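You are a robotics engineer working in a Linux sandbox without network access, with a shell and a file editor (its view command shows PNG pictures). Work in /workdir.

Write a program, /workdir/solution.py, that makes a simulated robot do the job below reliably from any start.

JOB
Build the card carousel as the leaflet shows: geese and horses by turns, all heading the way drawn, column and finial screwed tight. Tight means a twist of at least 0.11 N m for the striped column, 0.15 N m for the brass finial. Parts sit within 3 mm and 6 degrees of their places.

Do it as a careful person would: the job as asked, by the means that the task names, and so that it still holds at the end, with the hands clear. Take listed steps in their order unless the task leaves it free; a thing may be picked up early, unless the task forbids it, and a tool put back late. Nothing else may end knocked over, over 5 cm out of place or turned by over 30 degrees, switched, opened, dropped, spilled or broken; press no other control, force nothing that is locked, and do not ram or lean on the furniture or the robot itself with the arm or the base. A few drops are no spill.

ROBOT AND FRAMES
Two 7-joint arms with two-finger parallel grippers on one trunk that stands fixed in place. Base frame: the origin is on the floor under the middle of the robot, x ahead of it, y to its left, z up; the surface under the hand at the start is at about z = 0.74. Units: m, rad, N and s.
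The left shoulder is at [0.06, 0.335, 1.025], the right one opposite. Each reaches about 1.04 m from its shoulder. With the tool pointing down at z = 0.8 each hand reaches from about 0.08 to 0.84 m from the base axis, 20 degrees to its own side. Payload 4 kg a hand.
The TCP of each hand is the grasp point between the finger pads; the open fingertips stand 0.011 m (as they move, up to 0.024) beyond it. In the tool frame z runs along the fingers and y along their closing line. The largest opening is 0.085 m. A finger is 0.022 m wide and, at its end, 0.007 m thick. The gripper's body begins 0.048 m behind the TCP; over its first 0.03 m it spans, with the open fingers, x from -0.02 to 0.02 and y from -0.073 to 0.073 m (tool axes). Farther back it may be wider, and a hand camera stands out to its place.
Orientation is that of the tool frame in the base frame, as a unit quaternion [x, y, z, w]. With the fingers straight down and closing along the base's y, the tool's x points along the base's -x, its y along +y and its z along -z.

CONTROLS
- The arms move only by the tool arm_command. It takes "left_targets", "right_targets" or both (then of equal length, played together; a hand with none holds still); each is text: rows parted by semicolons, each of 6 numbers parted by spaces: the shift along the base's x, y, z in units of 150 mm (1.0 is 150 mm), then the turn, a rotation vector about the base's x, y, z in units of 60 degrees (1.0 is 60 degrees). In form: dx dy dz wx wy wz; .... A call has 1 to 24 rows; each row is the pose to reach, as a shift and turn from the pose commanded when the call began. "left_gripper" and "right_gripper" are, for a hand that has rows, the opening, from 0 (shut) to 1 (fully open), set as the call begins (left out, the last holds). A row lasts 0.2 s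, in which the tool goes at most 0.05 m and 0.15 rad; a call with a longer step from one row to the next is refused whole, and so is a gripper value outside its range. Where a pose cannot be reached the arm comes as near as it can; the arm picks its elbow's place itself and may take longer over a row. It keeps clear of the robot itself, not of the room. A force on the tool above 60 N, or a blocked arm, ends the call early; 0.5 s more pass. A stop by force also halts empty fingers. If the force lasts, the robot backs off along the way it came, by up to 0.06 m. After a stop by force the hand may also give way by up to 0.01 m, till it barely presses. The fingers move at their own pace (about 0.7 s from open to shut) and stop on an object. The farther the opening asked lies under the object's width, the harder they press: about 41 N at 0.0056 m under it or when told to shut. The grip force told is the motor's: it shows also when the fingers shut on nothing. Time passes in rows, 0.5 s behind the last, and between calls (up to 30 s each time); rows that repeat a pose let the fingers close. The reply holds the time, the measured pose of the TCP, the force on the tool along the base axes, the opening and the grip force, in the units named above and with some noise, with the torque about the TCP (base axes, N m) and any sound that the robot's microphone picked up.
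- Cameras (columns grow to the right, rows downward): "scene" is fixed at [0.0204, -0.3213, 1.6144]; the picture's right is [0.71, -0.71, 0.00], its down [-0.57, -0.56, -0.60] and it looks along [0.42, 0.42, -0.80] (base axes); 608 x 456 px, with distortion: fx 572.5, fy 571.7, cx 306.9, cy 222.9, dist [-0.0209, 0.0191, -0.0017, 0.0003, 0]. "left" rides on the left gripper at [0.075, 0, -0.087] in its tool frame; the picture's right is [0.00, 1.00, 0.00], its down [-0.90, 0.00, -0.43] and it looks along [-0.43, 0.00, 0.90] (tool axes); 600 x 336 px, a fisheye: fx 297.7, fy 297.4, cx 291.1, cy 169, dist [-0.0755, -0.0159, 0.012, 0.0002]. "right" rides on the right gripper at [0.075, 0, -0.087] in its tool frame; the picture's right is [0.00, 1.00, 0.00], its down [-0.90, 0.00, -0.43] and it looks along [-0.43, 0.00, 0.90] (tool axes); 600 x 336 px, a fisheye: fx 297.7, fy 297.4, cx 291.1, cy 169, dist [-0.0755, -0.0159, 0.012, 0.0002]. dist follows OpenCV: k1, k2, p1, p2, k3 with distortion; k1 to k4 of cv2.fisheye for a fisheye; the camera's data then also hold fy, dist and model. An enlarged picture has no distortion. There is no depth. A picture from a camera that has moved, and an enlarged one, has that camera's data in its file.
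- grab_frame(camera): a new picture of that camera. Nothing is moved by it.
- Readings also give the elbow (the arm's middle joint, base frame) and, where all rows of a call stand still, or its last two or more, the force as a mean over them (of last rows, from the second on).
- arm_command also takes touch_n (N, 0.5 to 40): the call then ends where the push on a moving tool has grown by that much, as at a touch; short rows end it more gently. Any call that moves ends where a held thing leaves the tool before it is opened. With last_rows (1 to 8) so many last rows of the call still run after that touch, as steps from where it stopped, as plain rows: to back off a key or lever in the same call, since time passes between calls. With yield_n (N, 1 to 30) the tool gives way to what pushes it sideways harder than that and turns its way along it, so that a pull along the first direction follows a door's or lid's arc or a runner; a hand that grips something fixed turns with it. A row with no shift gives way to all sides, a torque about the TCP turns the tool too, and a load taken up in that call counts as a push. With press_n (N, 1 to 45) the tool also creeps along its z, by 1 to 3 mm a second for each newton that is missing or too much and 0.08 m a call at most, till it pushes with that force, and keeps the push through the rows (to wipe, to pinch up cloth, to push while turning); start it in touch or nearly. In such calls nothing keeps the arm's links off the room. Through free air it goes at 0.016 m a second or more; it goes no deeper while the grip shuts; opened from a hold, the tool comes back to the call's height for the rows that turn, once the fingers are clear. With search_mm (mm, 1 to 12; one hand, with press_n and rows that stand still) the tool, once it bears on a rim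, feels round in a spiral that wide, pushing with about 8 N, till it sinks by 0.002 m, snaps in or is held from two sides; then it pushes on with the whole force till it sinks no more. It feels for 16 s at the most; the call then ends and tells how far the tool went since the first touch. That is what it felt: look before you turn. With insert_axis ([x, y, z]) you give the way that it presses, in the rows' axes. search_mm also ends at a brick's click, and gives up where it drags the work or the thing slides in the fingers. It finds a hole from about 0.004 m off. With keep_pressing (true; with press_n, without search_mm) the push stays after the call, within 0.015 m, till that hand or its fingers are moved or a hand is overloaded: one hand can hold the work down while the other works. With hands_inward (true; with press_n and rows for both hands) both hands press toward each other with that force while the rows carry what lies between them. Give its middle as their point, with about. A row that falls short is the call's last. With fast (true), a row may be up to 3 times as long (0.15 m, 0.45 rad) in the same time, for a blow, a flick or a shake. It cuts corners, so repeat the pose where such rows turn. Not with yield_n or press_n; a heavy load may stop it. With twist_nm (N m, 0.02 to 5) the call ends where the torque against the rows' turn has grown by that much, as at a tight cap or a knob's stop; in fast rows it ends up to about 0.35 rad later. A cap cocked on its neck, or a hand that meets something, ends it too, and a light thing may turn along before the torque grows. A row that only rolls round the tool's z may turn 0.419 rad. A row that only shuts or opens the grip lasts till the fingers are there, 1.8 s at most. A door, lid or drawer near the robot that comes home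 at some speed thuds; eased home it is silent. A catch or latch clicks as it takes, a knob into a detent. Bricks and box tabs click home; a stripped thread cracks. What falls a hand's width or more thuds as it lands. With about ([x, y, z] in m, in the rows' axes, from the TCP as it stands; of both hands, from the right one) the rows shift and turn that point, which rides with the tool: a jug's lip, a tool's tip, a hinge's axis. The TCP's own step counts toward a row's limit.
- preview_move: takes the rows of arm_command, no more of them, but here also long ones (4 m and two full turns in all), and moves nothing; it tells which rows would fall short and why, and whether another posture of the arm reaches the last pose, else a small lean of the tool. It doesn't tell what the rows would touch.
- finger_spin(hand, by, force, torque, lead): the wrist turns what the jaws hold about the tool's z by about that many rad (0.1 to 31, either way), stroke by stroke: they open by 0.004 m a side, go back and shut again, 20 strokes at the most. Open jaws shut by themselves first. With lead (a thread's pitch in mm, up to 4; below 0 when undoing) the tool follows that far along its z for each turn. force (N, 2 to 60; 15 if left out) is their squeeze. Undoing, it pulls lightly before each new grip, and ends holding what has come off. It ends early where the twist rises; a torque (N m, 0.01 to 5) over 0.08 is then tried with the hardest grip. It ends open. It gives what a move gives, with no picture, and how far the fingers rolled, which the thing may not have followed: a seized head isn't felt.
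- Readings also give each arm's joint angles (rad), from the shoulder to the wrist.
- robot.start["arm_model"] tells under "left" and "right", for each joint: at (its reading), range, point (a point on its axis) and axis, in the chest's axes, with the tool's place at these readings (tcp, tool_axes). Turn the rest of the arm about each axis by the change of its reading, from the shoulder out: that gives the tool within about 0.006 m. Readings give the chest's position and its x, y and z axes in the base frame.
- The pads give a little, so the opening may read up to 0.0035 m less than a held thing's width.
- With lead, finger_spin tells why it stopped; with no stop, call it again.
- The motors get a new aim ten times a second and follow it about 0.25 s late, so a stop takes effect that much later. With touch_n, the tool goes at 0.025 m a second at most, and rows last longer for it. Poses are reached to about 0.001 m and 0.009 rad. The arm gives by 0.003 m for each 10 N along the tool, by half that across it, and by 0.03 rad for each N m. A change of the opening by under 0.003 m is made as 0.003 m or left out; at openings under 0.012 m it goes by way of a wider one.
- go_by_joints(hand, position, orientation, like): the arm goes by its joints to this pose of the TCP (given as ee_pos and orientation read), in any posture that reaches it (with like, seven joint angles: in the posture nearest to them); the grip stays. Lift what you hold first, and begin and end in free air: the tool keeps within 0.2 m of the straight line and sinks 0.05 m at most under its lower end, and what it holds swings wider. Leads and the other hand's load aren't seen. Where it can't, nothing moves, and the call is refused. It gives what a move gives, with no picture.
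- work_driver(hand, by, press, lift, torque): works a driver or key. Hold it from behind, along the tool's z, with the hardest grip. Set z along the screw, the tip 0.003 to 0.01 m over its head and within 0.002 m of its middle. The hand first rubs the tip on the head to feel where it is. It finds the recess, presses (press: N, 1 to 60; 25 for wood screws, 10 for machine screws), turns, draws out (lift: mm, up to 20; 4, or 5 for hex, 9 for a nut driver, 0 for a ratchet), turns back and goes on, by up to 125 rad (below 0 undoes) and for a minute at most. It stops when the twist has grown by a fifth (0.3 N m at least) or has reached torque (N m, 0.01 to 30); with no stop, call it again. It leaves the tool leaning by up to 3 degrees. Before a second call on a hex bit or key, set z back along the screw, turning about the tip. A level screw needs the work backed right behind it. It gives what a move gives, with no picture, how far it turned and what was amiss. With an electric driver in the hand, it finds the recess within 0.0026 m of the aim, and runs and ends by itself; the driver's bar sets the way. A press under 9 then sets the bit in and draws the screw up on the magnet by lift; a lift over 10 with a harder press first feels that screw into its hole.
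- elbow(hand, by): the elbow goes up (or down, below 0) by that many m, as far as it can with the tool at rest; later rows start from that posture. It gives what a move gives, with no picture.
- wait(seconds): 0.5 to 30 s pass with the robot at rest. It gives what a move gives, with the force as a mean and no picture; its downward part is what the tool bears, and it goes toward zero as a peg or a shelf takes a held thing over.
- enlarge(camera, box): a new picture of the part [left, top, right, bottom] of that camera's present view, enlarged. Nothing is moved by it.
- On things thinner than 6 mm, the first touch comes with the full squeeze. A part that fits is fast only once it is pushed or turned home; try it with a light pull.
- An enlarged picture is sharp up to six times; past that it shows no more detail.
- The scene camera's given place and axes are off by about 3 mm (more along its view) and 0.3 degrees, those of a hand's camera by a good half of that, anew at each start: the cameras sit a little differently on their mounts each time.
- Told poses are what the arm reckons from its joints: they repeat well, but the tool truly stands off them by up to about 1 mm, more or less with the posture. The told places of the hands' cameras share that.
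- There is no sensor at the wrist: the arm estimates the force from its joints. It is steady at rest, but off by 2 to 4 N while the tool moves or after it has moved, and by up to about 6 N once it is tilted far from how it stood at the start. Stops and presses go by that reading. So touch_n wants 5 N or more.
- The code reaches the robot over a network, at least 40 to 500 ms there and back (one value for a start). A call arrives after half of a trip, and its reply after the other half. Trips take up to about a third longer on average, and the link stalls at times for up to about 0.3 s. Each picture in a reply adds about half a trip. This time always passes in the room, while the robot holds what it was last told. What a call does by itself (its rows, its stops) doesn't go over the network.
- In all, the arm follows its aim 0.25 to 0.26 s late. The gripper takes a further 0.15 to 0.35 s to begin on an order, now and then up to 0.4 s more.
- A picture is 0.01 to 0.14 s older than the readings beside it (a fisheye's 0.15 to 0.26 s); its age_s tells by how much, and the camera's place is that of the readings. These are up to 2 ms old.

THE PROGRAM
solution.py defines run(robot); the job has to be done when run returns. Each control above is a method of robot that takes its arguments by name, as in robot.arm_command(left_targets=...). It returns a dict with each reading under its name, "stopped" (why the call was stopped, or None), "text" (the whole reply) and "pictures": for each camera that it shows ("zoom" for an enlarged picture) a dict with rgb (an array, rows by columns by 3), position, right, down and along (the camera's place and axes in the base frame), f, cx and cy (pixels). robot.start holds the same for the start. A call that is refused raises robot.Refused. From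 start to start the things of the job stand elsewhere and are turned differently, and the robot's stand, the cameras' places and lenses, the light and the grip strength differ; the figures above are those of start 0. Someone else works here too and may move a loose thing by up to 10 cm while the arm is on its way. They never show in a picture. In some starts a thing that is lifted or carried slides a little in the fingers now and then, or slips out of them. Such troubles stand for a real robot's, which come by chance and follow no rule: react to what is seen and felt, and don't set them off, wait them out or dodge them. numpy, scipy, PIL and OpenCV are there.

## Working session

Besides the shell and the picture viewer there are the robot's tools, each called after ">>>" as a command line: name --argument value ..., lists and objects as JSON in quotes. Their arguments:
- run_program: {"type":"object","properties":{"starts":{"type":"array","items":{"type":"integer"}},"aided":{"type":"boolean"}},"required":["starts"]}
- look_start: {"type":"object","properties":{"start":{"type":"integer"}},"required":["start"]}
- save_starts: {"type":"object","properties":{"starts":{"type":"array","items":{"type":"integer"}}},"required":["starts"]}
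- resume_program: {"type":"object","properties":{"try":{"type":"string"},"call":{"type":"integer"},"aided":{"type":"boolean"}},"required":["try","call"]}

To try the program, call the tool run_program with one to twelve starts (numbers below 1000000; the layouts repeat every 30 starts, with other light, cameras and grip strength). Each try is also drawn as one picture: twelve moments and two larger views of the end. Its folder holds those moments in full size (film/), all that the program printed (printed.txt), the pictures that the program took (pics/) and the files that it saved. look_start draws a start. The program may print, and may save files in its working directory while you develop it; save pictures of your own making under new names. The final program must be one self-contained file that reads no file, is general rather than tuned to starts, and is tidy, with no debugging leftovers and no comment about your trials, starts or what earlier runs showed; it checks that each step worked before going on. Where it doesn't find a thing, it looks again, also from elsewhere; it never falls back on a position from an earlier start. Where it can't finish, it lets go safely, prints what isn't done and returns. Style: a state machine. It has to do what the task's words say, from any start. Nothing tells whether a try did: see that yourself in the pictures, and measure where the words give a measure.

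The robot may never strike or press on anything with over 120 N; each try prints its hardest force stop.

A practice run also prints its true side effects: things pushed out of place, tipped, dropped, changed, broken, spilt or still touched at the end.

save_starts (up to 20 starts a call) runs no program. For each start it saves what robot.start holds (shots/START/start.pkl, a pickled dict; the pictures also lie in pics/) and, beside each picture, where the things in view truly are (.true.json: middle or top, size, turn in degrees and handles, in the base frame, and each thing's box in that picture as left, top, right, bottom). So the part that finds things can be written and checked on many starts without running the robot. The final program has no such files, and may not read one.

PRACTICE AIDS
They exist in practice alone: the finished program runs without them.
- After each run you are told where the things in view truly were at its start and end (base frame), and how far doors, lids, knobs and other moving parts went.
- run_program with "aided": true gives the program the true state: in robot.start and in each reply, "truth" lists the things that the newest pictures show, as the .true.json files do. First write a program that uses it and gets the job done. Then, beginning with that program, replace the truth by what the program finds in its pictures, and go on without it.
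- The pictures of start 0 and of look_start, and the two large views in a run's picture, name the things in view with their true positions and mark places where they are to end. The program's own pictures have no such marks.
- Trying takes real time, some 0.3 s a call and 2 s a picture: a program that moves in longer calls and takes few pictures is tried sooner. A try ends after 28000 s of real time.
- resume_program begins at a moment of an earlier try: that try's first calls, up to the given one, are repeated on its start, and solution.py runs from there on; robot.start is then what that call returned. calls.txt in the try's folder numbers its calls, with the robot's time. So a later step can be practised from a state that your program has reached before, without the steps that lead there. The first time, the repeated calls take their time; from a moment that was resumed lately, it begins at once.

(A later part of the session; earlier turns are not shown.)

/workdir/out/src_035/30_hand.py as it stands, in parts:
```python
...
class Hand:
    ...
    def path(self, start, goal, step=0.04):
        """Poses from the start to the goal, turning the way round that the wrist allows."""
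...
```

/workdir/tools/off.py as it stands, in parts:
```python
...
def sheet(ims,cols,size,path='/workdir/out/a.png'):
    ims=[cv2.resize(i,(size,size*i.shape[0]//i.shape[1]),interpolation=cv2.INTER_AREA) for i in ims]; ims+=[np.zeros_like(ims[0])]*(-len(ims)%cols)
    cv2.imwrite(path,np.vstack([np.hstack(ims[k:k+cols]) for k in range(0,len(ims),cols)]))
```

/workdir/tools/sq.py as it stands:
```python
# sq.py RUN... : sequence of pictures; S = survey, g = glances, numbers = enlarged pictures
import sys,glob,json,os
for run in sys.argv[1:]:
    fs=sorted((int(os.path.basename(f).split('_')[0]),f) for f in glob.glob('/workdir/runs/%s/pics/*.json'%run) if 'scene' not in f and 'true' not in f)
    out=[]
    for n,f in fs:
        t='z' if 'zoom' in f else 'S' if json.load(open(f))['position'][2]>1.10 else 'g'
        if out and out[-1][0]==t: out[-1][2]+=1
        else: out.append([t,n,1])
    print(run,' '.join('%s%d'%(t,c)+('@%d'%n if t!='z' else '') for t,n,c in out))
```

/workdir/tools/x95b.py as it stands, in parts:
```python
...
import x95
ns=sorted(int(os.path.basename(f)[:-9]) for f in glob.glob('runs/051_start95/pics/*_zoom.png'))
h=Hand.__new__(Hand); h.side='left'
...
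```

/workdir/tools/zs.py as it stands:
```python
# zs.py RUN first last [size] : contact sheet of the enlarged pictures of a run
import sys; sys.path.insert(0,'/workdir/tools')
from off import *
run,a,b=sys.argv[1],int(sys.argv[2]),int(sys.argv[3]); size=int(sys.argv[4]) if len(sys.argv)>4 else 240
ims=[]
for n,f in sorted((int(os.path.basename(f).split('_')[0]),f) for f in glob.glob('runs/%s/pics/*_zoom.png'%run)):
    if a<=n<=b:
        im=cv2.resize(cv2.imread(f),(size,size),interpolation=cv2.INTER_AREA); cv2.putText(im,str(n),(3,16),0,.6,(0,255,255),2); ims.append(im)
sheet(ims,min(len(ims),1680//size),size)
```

>>> run_program --starts '[163,164,165,166,167,168]'

```text
start 163: the program ran to its end; ended at 5018 s after 1976 calls; force stops 0; side effects: none; picture: runs/090_start163/film.png
truly, at the start (base frame, m): carousel base middle [0.467, -0.12, 0.78], turned -90.0 degrees; plastic washer middle [0.302, 0.016, 0.759], turned -90.0 degrees; carousel deck middle [0.289, 0.139, 0.762], turned -161.0 degrees; carousel goose middle [0.441, -0.275, 0.801], turned -90.0 degrees; carousel horse middle [0.441, -0.35, 0.801], turned -90.0 degrees; carousel goose middle [0.521, -0.425, 0.801], turned -90.0 degrees; carousel horse middle [0.521, -0.275, 0.801], turned -90.0 degrees; carousel goose middle [0.521, -0.35, 0.801], turned -90.0 degrees; carousel horse middle [0.441, -0.425, 0.801], turned -90.0 degrees; striped canopy middle [0.495, 0.145, 0.773], turned -90.0 degrees; pennant flag middle [0.331, -0.372, 0.777], turned -90.0 degrees; striped column middle [0.507, 0.015, 0.814], turned -90.0 degrees; brass finial middle [0.325, -0.162, 0.762], turned 128.0 degrees; tree layer middle [0.526, -0.665, 0.799], turned -90.0 degrees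; carousel leaflet middle [0.757, -0.12, 0.873], turned -88.0 degrees; scalloped mount middle [0.573, -0.665, 0.799], turned -90.0 degrees
truly, at the end (base frame, m): carousel base middle [0.467, -0.118, 0.78], turned -108.0 degrees; carousel deck middle [0.467, -0.118, 0.786], turned 36.0 degrees; carousel goose middle [0.519, -0.113, 0.824], turned 96.0 degrees; carousel horse middle [0.441, -0.35, 0.801], turned -90.0 degrees; carousel goose middle [0.446, -0.162, 0.824], turned 156.0 degrees; carousel horse middle [0.521, -0.275, 0.801], turned -90.0 degrees; carousel goose middle [0.437, -0.076, 0.824], turned -144.0 degrees; carousel horse middle [0.441, -0.425, 0.801], turned -90.0 degrees; striped canopy middle [0.495, 0.145, 0.773], turned -90.0 degrees; pennant flag middle [0.331, -0.372, 0.777], turned -90.0 degrees; striped column middle [0.467, -0.118, 0.865], turned -63.0 degrees; brass finial middle [0.325, -0.162, 0.762], turned 128.0 degrees; tree layer middle [0.526, -0.665, 0.799], turned -90.0 degrees; battery light bar middle [0.479, -0.665, 0.757], turned -90.0 degrees; scalloped mount middle [0.573, -0.665, 0.799], turned -90.0 degrees; grass layer middle [0.624, -0.665, 0.799], turned -90.0 degrees
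MOUNT: the right arm did not get through: stopped in row 9 (right hand): the held thing left the tool; the commanded pose is now the measured one
FIND: the goose is not in sight
FIND: the goose is not in sight
FIND: the goose is not in sight
FIND: the goose is not in sight
FIND: the goose is not in sight
FIND: the goose is not in sight
PICK: no hand can get at the goose
PICK: no hand can get at the goose
FIND: the goose is not in sight
Not done: goose, horse, horse, horse, canopy, finial, flag

start 164: the program ran to its end; ended at 1540 s after 937 calls; force stops 0; side effects: none; picture: runs/090_start164/film.png
truly, at the start (base frame, m): carousel base middle [0.592, 0.019, 0.78], turned -90.0 degrees; plastic washer middle [0.426, 0.153, 0.759], turned -90.0 degrees; carousel deck middle [0.416, 0.303, 0.762], turned -47.0 degrees; carousel goose middle [0.568, -0.136, 0.801], turned -90.0 degrees; carousel horse middle [0.569, -0.211, 0.801], turned -90.0 degrees; carousel goose middle [0.649, -0.285, 0.801], turned -90.0 degrees; carousel horse middle [0.648, -0.135, 0.801], turned -90.0 degrees; carousel goose middle [0.649, -0.21, 0.801], turned -90.0 degrees; carousel horse middle [0.569, -0.286, 0.801], turned -90.0 degrees; striped canopy middle [0.642, 0.3, 0.773], turned -70.0 degrees; pennant flag middle [0.459, -0.234, 0.777], turned -90.0 degrees; striped column middle [0.631, 0.155, 0.814], turned -90.0 degrees; brass finial middle [0.503, -0.155, 0.762], turned 25.0 degrees; carousel project board middle [0.537, 0.019, 0.751], turned -90.0 degrees
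truly, at the end (base frame, m): carousel base middle [0.592, 0.022, 0.78], turned -100.0 degrees; carousel deck middle [0.593, 0.021, 0.786], turned 50.0 degrees; carousel goose middle [0.552, 0.054, 0.824], turned -130.0 degrees; carousel horse middle [0.633, -0.012, 0.824], turned 50.0 degrees; carousel goose middle [0.641, 0.039, 0.824], turned 111.0 degrees; carousel horse middle [0.544, 0.003, 0.824], turned -69.0 degrees; carousel goose middle [0.584, -0.03, 0.824], turned -8.0 degrees; carousel horse middle [0.601, 0.072, 0.824], turned 170.0 degrees; striped canopy middle [0.592, 0.021, 0.896], turned -42.0 degrees; pennant flag middle [0.592, 0.008, 0.962], turned -90.0 degrees; striped column middle [0.592, 0.022, 0.865], turned 80.0 degrees; brass finial middle [0.592, 0.022, 0.933], turned -168.0 degrees; battery light bar middle [0.629, -0.565, 0.757], turned -90.0 degrees; tree layer middle [0.676, -0.565, 0.799], turned -90.0 degrees; scalloped mount middle [0.724, -0.565, 0.799], turned -90.0 degrees
The carousel is built.

start 165: the program ran to its end; ended at 1628 s after 1227 calls; force stops 0; side effects: none; picture: runs/090_start165/film.png
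truly, at the start (base frame, m): carousel base middle [0.504, -0.024, 0.78], turned -88.0 degrees; plastic washer middle [0.335, 0.106, 0.759], turned -88.0 degrees; carousel deck middle [0.361, 0.227, 0.762], turned -88.0 degrees; carousel goose middle [0.484, -0.18, 0.801], turned -88.0 degrees; carousel horse middle [0.486, -0.255, 0.801], turned -88.0 degrees; carousel goose middle [0.569, -0.327, 0.801], turned -88.0 degrees; carousel horse middle [0.564, -0.177, 0.801], turned -88.0 degrees; carousel goose middle [0.566, -0.252, 0.801], turned -88.0 degrees; carousel horse middle [0.489, -0.33, 0.801], turned -88.0 degrees; striped canopy middle [0.523, 0.242, 0.773], turned -88.0 degrees; pennant flag middle [0.377, -0.281, 0.777], turned -88.0 degrees; striped column middle [0.708, -0.017, 0.755], turned 164.0 degrees; brass finial middle [0.443, -0.224, 0.762], turned -179.0 degrees; carousel project board middle [0.449, -0.026, 0.751], turned -88.0 degrees; carousel leaflet middle [0.819, -0.063, 0.873], turned -99.0 degrees
truly, at the end (base frame, m): carousel base middle [0.532, -0.089, 0.78], turned -127.0 degrees; carousel deck middle [0.532, -0.089, 0.786], turned 163.0 degrees; carousel goose middle [0.481, -0.109, 0.822], turned -82.0 degrees; carousel horse middle [0.43, -0.061, 0.75], turned -39.0 degrees; carousel goose middle [0.565, -0.135, 0.825], turned 42.0 degrees; carousel horse middle [0.573, -0.109, 0.826], turned 112.0 degrees; carousel goose middle [0.555, -0.083, 0.828], turned 100.0 degrees; carousel horse middle [0.516, -0.142, 0.824], turned -17.0 degrees; striped canopy middle [0.523, 0.242, 0.773], turned -88.0 degrees; pennant flag middle [0.377, -0.281, 0.777], turned -88.0 degrees; striped column middle [0.532, -0.089, 0.866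], turned 102.0 degrees; brass finial middle [0.444, -0.224, 0.762], turned -179.0 degrees; tree layer middle [0.576, -0.615, 0.799], turned -90.0 degrees; battery light bar middle [0.529, -0.615, 0.757], turned -90.0 degrees; scalloped mount middle [0.624, -0.615, 0.799], turned -90.0 degrees; grass layer middle [0.675, -0.615, 0.799], turned -90.0 degrees
MOUNT: the right arm did not get through: stopped in row 2 (right hand): the held thing left the tool; the commanded pose is now the measured one
FIND: the horse is not in sight
CHECK: the goose does not sit in its place
MOUNT: the carousel is not where it was seen
MOUNT: the carousel is not where it was seen
MOUNT: the carousel is not where it was seen
MOUNT: the carousel is not where it was seen
MOUNT: the carousel is not where it was seen
MOUNT: the carousel is not where it was seen
MOUNT: the carousel is not where it was seen
SURVEY: no hand can look at the column
Not done: goose, canopy, finial, flag

start 166: the program ran to its end; ended at 1469 s after 1001 calls; force stops 0; side effects: none; picture: runs/090_start166/film.png
truly, at the start (base frame, m): carousel base middle [0.503, -0.03, 0.78], turned -89.0 degrees; plastic washer middle [0.336, 0.102, 0.759], turned -89.0 degrees; carousel deck middle [0.325, 0.237, 0.762], turned -153.0 degrees; carousel goose middle [0.48, -0.186, 0.801], turned -89.0 degrees; carousel horse middle [0.481, -0.261, 0.801], turned -89.0 degrees; carousel goose middle [0.562, -0.334, 0.801], turned -89.0 degrees; carousel horse middle [0.56, -0.185, 0.801], turned -89.0 degrees; carousel goose middle [0.561, -0.259, 0.801], turned -89.0 degrees; carousel horse middle [0.482, -0.336, 0.801], turned -89.0 degrees; striped canopy middle [0.526, 0.235, 0.773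], turned -89.0 degrees; pennant flag middle [0.372, -0.285, 0.777], turned -89.0 degrees; striped column middle [0.634, 0.181, 0.755], turned -99.0 degrees; brass finial middle [0.306, -0.124, 0.762], turned 55.0 degrees; carousel project board middle [0.448, -0.031, 0.751], turned -89.0 degrees; carousel leaflet middle [0.823, -0.04, 0.873], turned -84.0 degrees; tree layer middle [0.576, -0.615, 0.799], turned -90.0 degrees
truly, at the end (base frame, m): carousel base middle [0.5, -0.029, 0.78], turned -106.0 degrees; carousel deck middle [0.5, -0.028, 0.786], turned 90.0 degrees; carousel goose middle [0.526, 0.017, 0.824], turned 150.0 degrees; carousel horse middle [0.552, -0.028, 0.824], turned 90.0 degrees; carousel goose middle [0.526, -0.073, 0.824], turned 30.0 degrees; carousel horse middle [0.474, -0.074, 0.824], turned -30.0 degrees; carousel goose middle [0.448, -0.029, 0.824], turned -89.0 degrees; carousel horse middle [0.473, 0.016, 0.824], turned -150.0 degrees; striped canopy middle [0.5, -0.029, 0.896], turned 165.0 degrees; pennant flag middle [0.5, -0.042, 0.962], turned -90.0 degrees; striped column middle [0.5, -0.029, 0.865], turned 30.0 degrees; brass finial middle [0.5, -0.029, 0.933], turned -40.0 degrees; tree layer middle [0.576, -0.615, 0.799], turned -90.0 degrees; battery light bar middle [0.529, -0.615, 0.757], turned -90.0 degrees; scalloped mount middle [0.624, -0.615, 0.799], turned -90.0 degrees; grass layer middle [0.675, -0.615, 0.799], turned -90.0 degrees
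The carousel is built.

start 167: the program ran to its end; ended at 1719 s after 1107 calls; force stops 0; side effects: none; picture: runs/090_start167/film.png
truly, at the start (base frame, m): carousel base middle [0.453, -0.087, 0.78], turned -88.0 degrees; plastic washer middle [0.283, 0.042, 0.759], turned -88.0 degrees; carousel deck middle [0.26, 0.177, 0.762], turned -142.0 degrees; carousel goose middle [0.433, -0.243, 0.801], turned -88.0 degrees; carousel horse middle [0.436, -0.318, 0.801], turned -88.0 degrees; carousel goose middle [0.518, -0.39, 0.801], turned -88.0 degrees; carousel horse middle [0.513, -0.241, 0.801], turned -88.0 degrees; carousel goose middle [0.516, -0.315, 0.801], turned -88.0 degrees; carousel horse middle [0.438, -0.393, 0.801], turned -88.0 degrees; striped canopy middle [0.487, 0.207, 0.773], turned 129.0 degrees; pennant flag middle [0.327, -0.345, 0.777], turned -88.0 degrees; striped column middle [0.644, -0.033, 0.755], turned 148.0 degrees; brass finial middle [0.29, -0.174, 0.762], turned 77.0 degrees; scalloped mount middle [0.574, -0.665, 0.799], turned -90.0 degrees; tree layer middle [0.526, -0.665, 0.799], turned -90.0 degrees; grass layer middle [0.625, -0.665, 0.799], turned -90.0 degrees
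truly, at the end (base frame, m): carousel base middle [0.452, -0.087, 0.78], turned -98.0 degrees; carousel deck middle [0.452, -0.087, 0.786], turned 171.0 degrees; carousel goose middle [0.403, -0.106, 0.824], turned -69.0 degrees; carousel horse middle [0.411, -0.055, 0.824], turned -129.0 degrees; carousel goose middle [0.493, -0.12, 0.824], turned 51.0 degrees; carousel horse middle [0.5, -0.068, 0.824], turned 112.0 degrees; carousel goose middle [0.46, -0.036, 0.824], turned 171.0 degrees; carousel horse middle [0.445, -0.139, 0.824], turned -8.0 degrees; striped canopy middle [0.452, -0.087, 0.896], turned 114.0 degrees; pennant flag middle [0.452, -0.1, 0.961], turned -88.0 degrees; striped column middle [0.452, -0.087, 0.865], turned 16.0 degrees; brass finial middle [0.452, -0.087, 0.933], turned 36.0 degrees; tree layer middle [0.526, -0.665, 0.799], turned -90.0 degrees; battery light bar middle [0.479, -0.665, 0.757], turned -90.0 degrees; scalloped mount middle [0.574, -0.665, 0.799], turned -90.0 degrees; grass layer middle [0.625, -0.665, 0.799], turned -90.0 degrees
PICK: the canopy is not where it was seen
The carousel is built.

start 168: the program ran to its end; ended at 1501 s after 1059 calls; force stops 0; side effects: none; picture: runs/090_start168/film.png
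truly, at the start (base frame, m): carousel base middle [0.431, 0.073, 0.78], turned -90.0 degrees; plastic washer middle [0.267, 0.208, 0.759], turned -90.0 degrees; carousel deck middle [0.304, 0.356, 0.762], turned -7.0 degrees; carousel goose middle [0.406, -0.082, 0.801], turned -90.0 degrees; carousel horse middle [0.406, -0.158, 0.801], turned -90.0 degrees; carousel goose middle [0.486, -0.233, 0.801], turned -90.0 degrees; carousel horse middle [0.486, -0.083, 0.801], turned -90.0 degrees; carousel goose middle [0.486, -0.158, 0.801], turned -90.0 degrees; carousel horse middle [0.406, -0.233, 0.801], turned -90.0 degrees; striped canopy middle [0.483, 0.334, 0.773], turned -90.0 degrees; pennant flag middle [0.296, -0.18, 0.777], turned -90.0 degrees; striped column middle [0.559, 0.221, 0.762], turned 97.0 degrees; brass finial middle [0.361, -0.041, 0.762], turned -140.0 degrees; carousel leaflet middle [0.701, 0.072, 0.873], turned -90.0 degrees; carousel project board middle [0.376, 0.073, 0.751], turned -90.0 degrees; scalloped mount middle [0.573, -0.515, 0.799], turned -90.0 degrees
truly, at the end (base frame, m): carousel base middle [0.429, 0.075, 0.78], turned -135.0 degrees; carousel deck middle [0.43, 0.074, 0.786], turned -48.0 degrees; carousel goose middle [0.389, 0.037, 0.824], turned -48.0 degrees; carousel horse middle [0.38, 0.09, 0.824], turned -108.0 degrees; carousel goose middle [0.419, 0.125, 0.824], turned -168.0 degrees; carousel horse middle [0.468, 0.11, 0.824], turned 131.0 degrees; carousel goose middle [0.479, 0.058, 0.824], turned 72.0 degrees; carousel horse middle [0.441, 0.024, 0.824], turned 12.0 degrees; striped canopy middle [0.429, 0.075, 0.896], turned -54.0 degrees; pennant flag middle [0.43, 0.061, 0.962], turned -89.0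 degrees; striped column middle [0.429, 0.075, 0.865], turned -9.0 degrees; brass finial middle [0.429, 0.075, 0.933], turned -90.0 degrees; tree layer middle [0.526, -0.515, 0.799], turned -90.0 degrees; battery light bar middle [0.479, -0.515, 0.757], turned -90.0 degrees; scalloped mount middle [0.573, -0.515, 0.799], turned -90.0 degrees; light box case middle [0.55, -0.72, 0.802], turned -90.0 degrees
Not done: goose
```

```bash
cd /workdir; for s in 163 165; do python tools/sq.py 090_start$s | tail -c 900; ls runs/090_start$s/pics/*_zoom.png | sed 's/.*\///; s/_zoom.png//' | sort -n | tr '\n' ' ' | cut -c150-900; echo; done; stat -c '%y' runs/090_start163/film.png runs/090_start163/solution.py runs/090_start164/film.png
```

```text
090_start163 S10@0 z18 g3@140 z9 g3@194 z9 g3@246 z9 g5@352 z16 g3@442 z6 S8@492 z8 g3@565 z3 g3@598 z5 S8@651 z32 S8@853 z32 S8@1064 z32 S8@1277 z32 S8@1472 z32 S8@1667 z18 S8@1798 z6 S8@1865 z32
15 316 320 324 328 335 348 351 368 369 373 378 388 389 393 397 407 408 412 416 420 426 438 441 456 457 461 465 469 475 529 533 537 541 548 560 563 564 576 580 587 609 613 626 638 643 688 692 696 701 705 711 715 719 726 730 735 740 745 751 757 761 768 775 782 788 792 796 802 808 814 819 823 828 833 838 842 846 888 892 898 903 911 916 920 925 933 940 946 950 957 961 968 972 978 983 989 995 1001 1006 1011 1016 1020 1024 1030 1037 1041 1046 1051 1055 1098 1103 1109 1116 1124 1131 1138 1145 1152 1159 1166 1170 1176 1180 1184 1189 1194 1199 1207 1211 1218 1223 1230 1235 1239 1243 1250 1254 1258 1262 1266 1270 1312 1316 1320 1324 1328 1332 1339 1343 1348 1352 1357 1364 1371 1377 1381 1388 1395 1400 1404 1408 1413 1418 1422 1426 1431 1436 1440 1444 

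090_start165 S10@0 z18 g5@137 z9 g3@200 z7 g3@250 z6 g3@289 z9 g5@395 z8 g3@451 z8 g3@502 z2 g3@519 z8 g5@567 z6 S8@622 z7 g3@698 z5 S8@735 z7 g3@810 z9 S8@856 z6 S8@938 z3 S8@988 z3 S8@1039 z3 S8@1092 z3 S8@1145 z3 S8@1199 z3 S8@1252 g1@1286
83 284 288 303 358 359 365 369 374 382 391 394 412 413 418 424 429 434 447 450 463 464 469 474 479 486 498 501 515 518 531 532 536 541 545 550 560 566 583 584 591 596 600 605 660 665 670 674 680 692 697 710 711 717 722 726 770 776 780 784 793 804 809 822 823 828 832 833 838 843 844 849 894 899 903 910 920 931 970 974 981 1021 1025 1032 1071 1076 1084 1124 1128 1137 1177 1181 1190 1231 1236 1245 

1970-01-01 00:00:00.000000000 +0000
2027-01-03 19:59:03.610953408 +0000
1970-01-01 00:00:00.000000000 +0000
```

View /workdir/runs/090_start165/film.png

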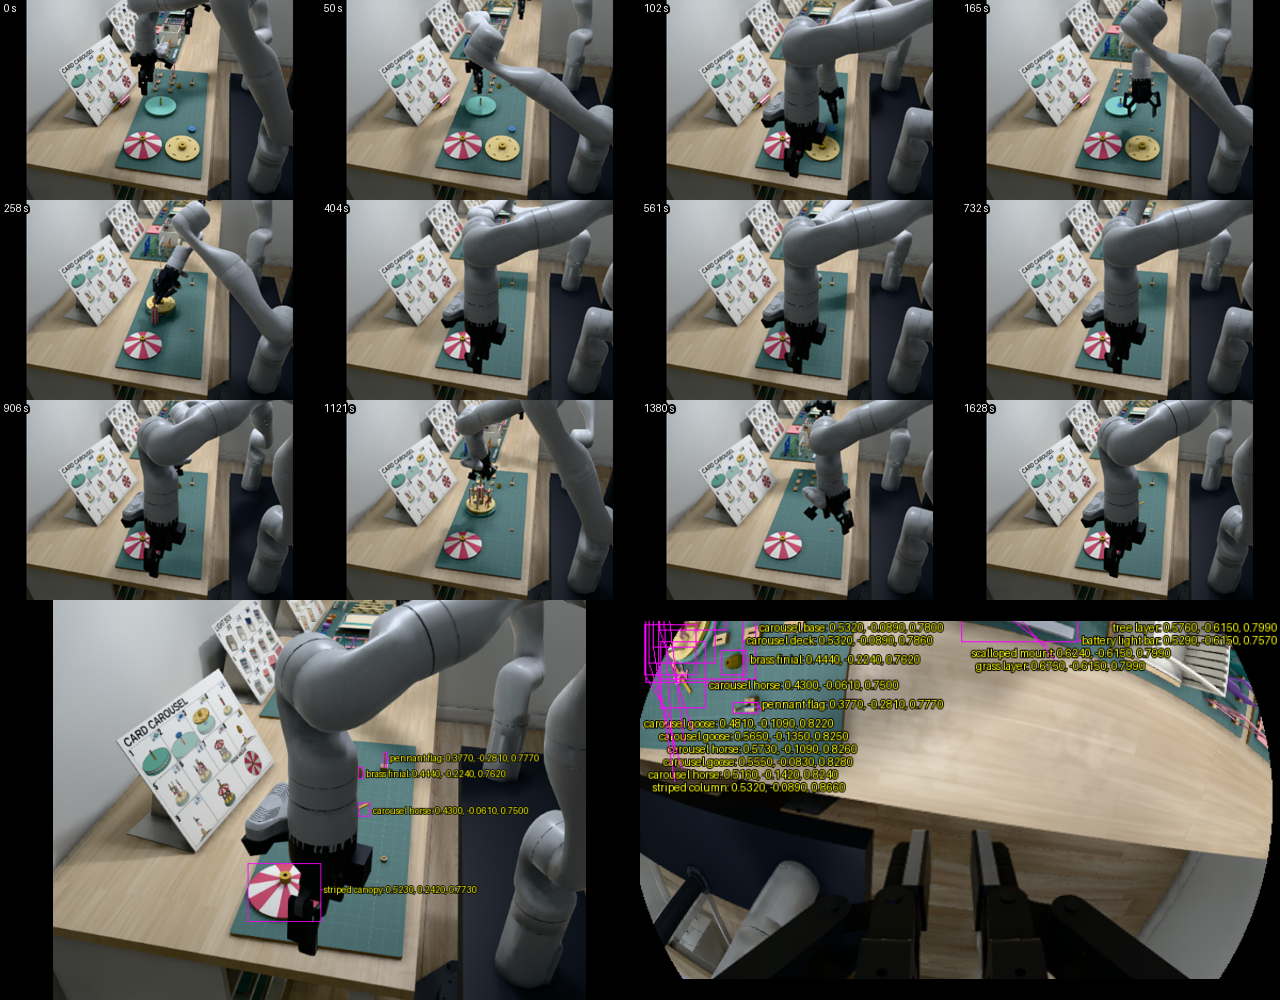

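```bash
cd /workdir && stat -c '%n %z' runs/090_start16*/film.png; python tools/zs.py 090_start165 660 1035 200; cp out/a.png out/b.png; python tools/zs.py 090_start163 529 745 200
```

```text
runs/090_start163/film.png 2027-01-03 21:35:03.165847624 +0000
runs/090_start164/film.png 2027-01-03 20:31:45.161687431 +0000
runs/090_start165/film.png 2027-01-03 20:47:12.573726547 +0000
runs/090_start166/film.png 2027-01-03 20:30:57.961685440 +0000
runs/090_start167/film.png 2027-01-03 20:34:27.909694295 +0000
runs/090_start168/film.png 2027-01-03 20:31:24.545686561 +0000
```

View /workdir/out/b.png

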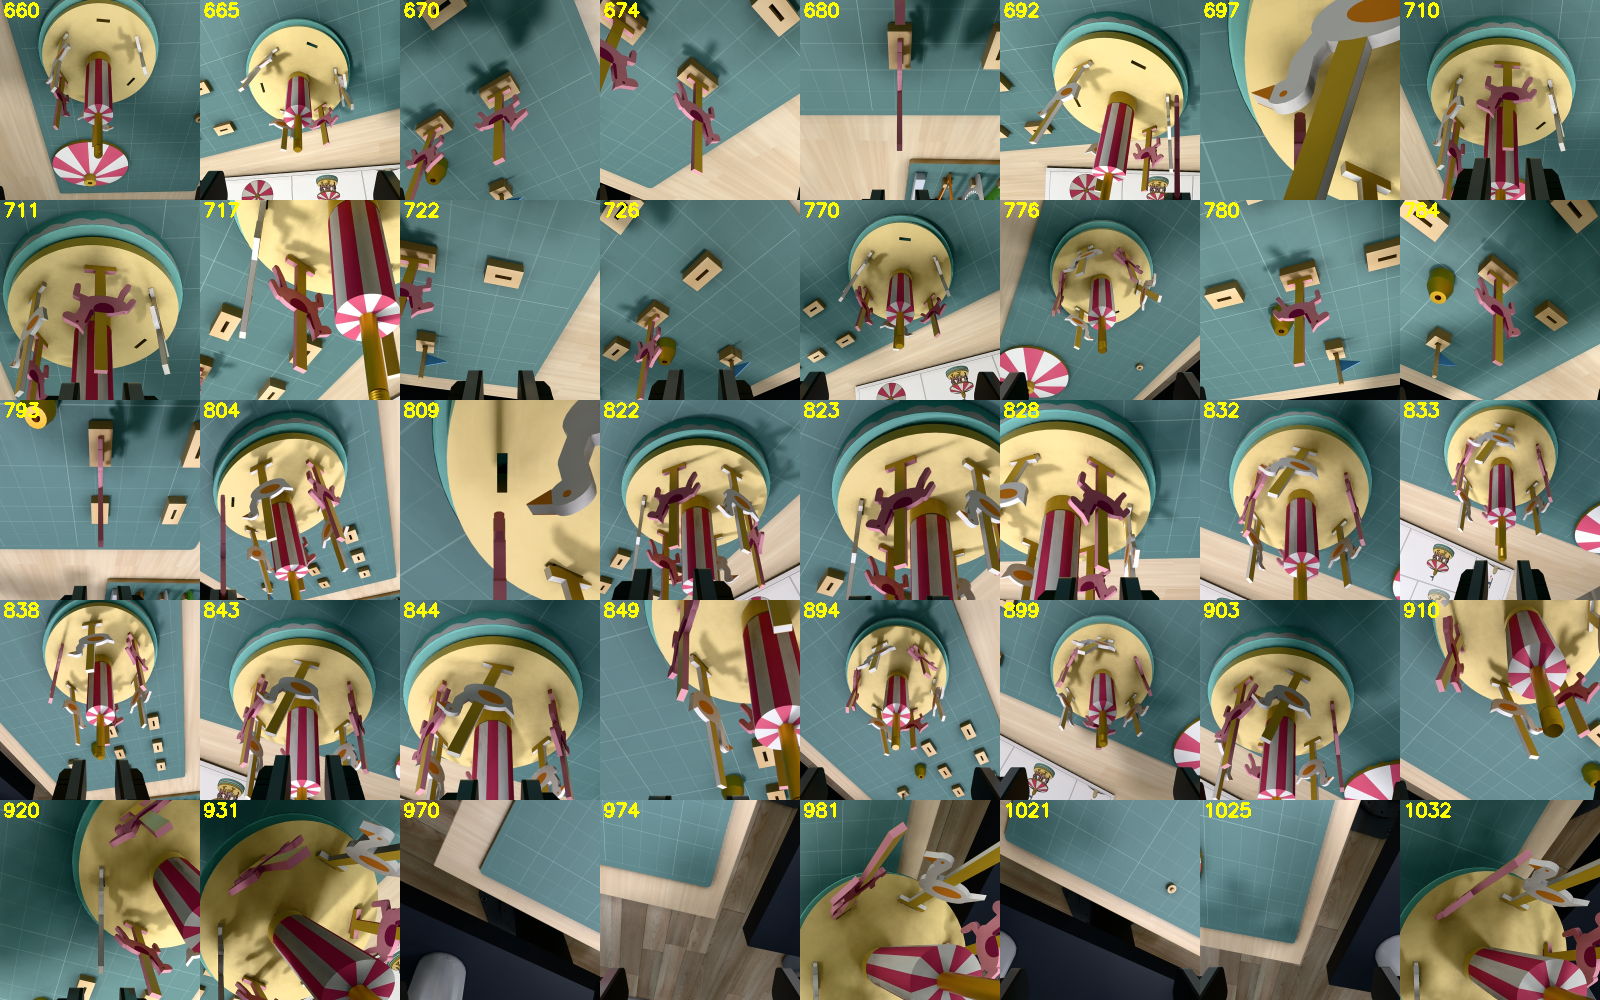

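View /workdir/out/a.png

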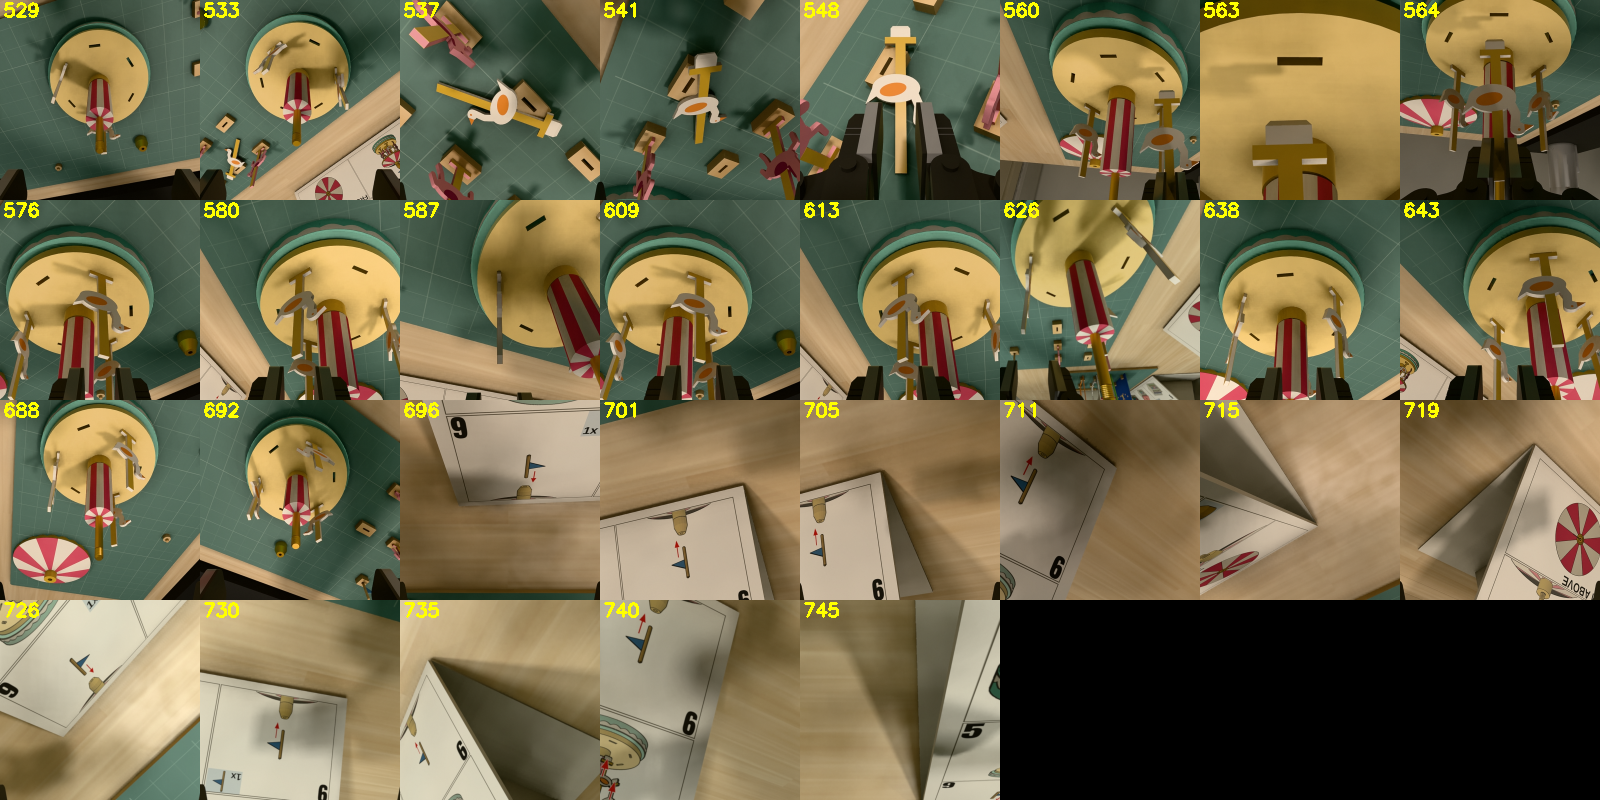

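```bash
cd /workdir && python - <<'E'
import sys; sys.path.insert(0,'tools')
from off import *
ns=[450,464,469,498,501,515,518,532,536,560,566,584,591,844,903]
ims=[]
for n in ns:
    im=cv2.resize(cv2.imread('runs/090_start165/pics/%d_zoom.png'%n),(330,330),interpolation=cv2.INTER_AREA); cv2.putText(im,str(n),(3,16),0,.6,(0,255,255),2); ims.append(im)
sheet(ims,5,330)
E
```

```text
(no output)
```

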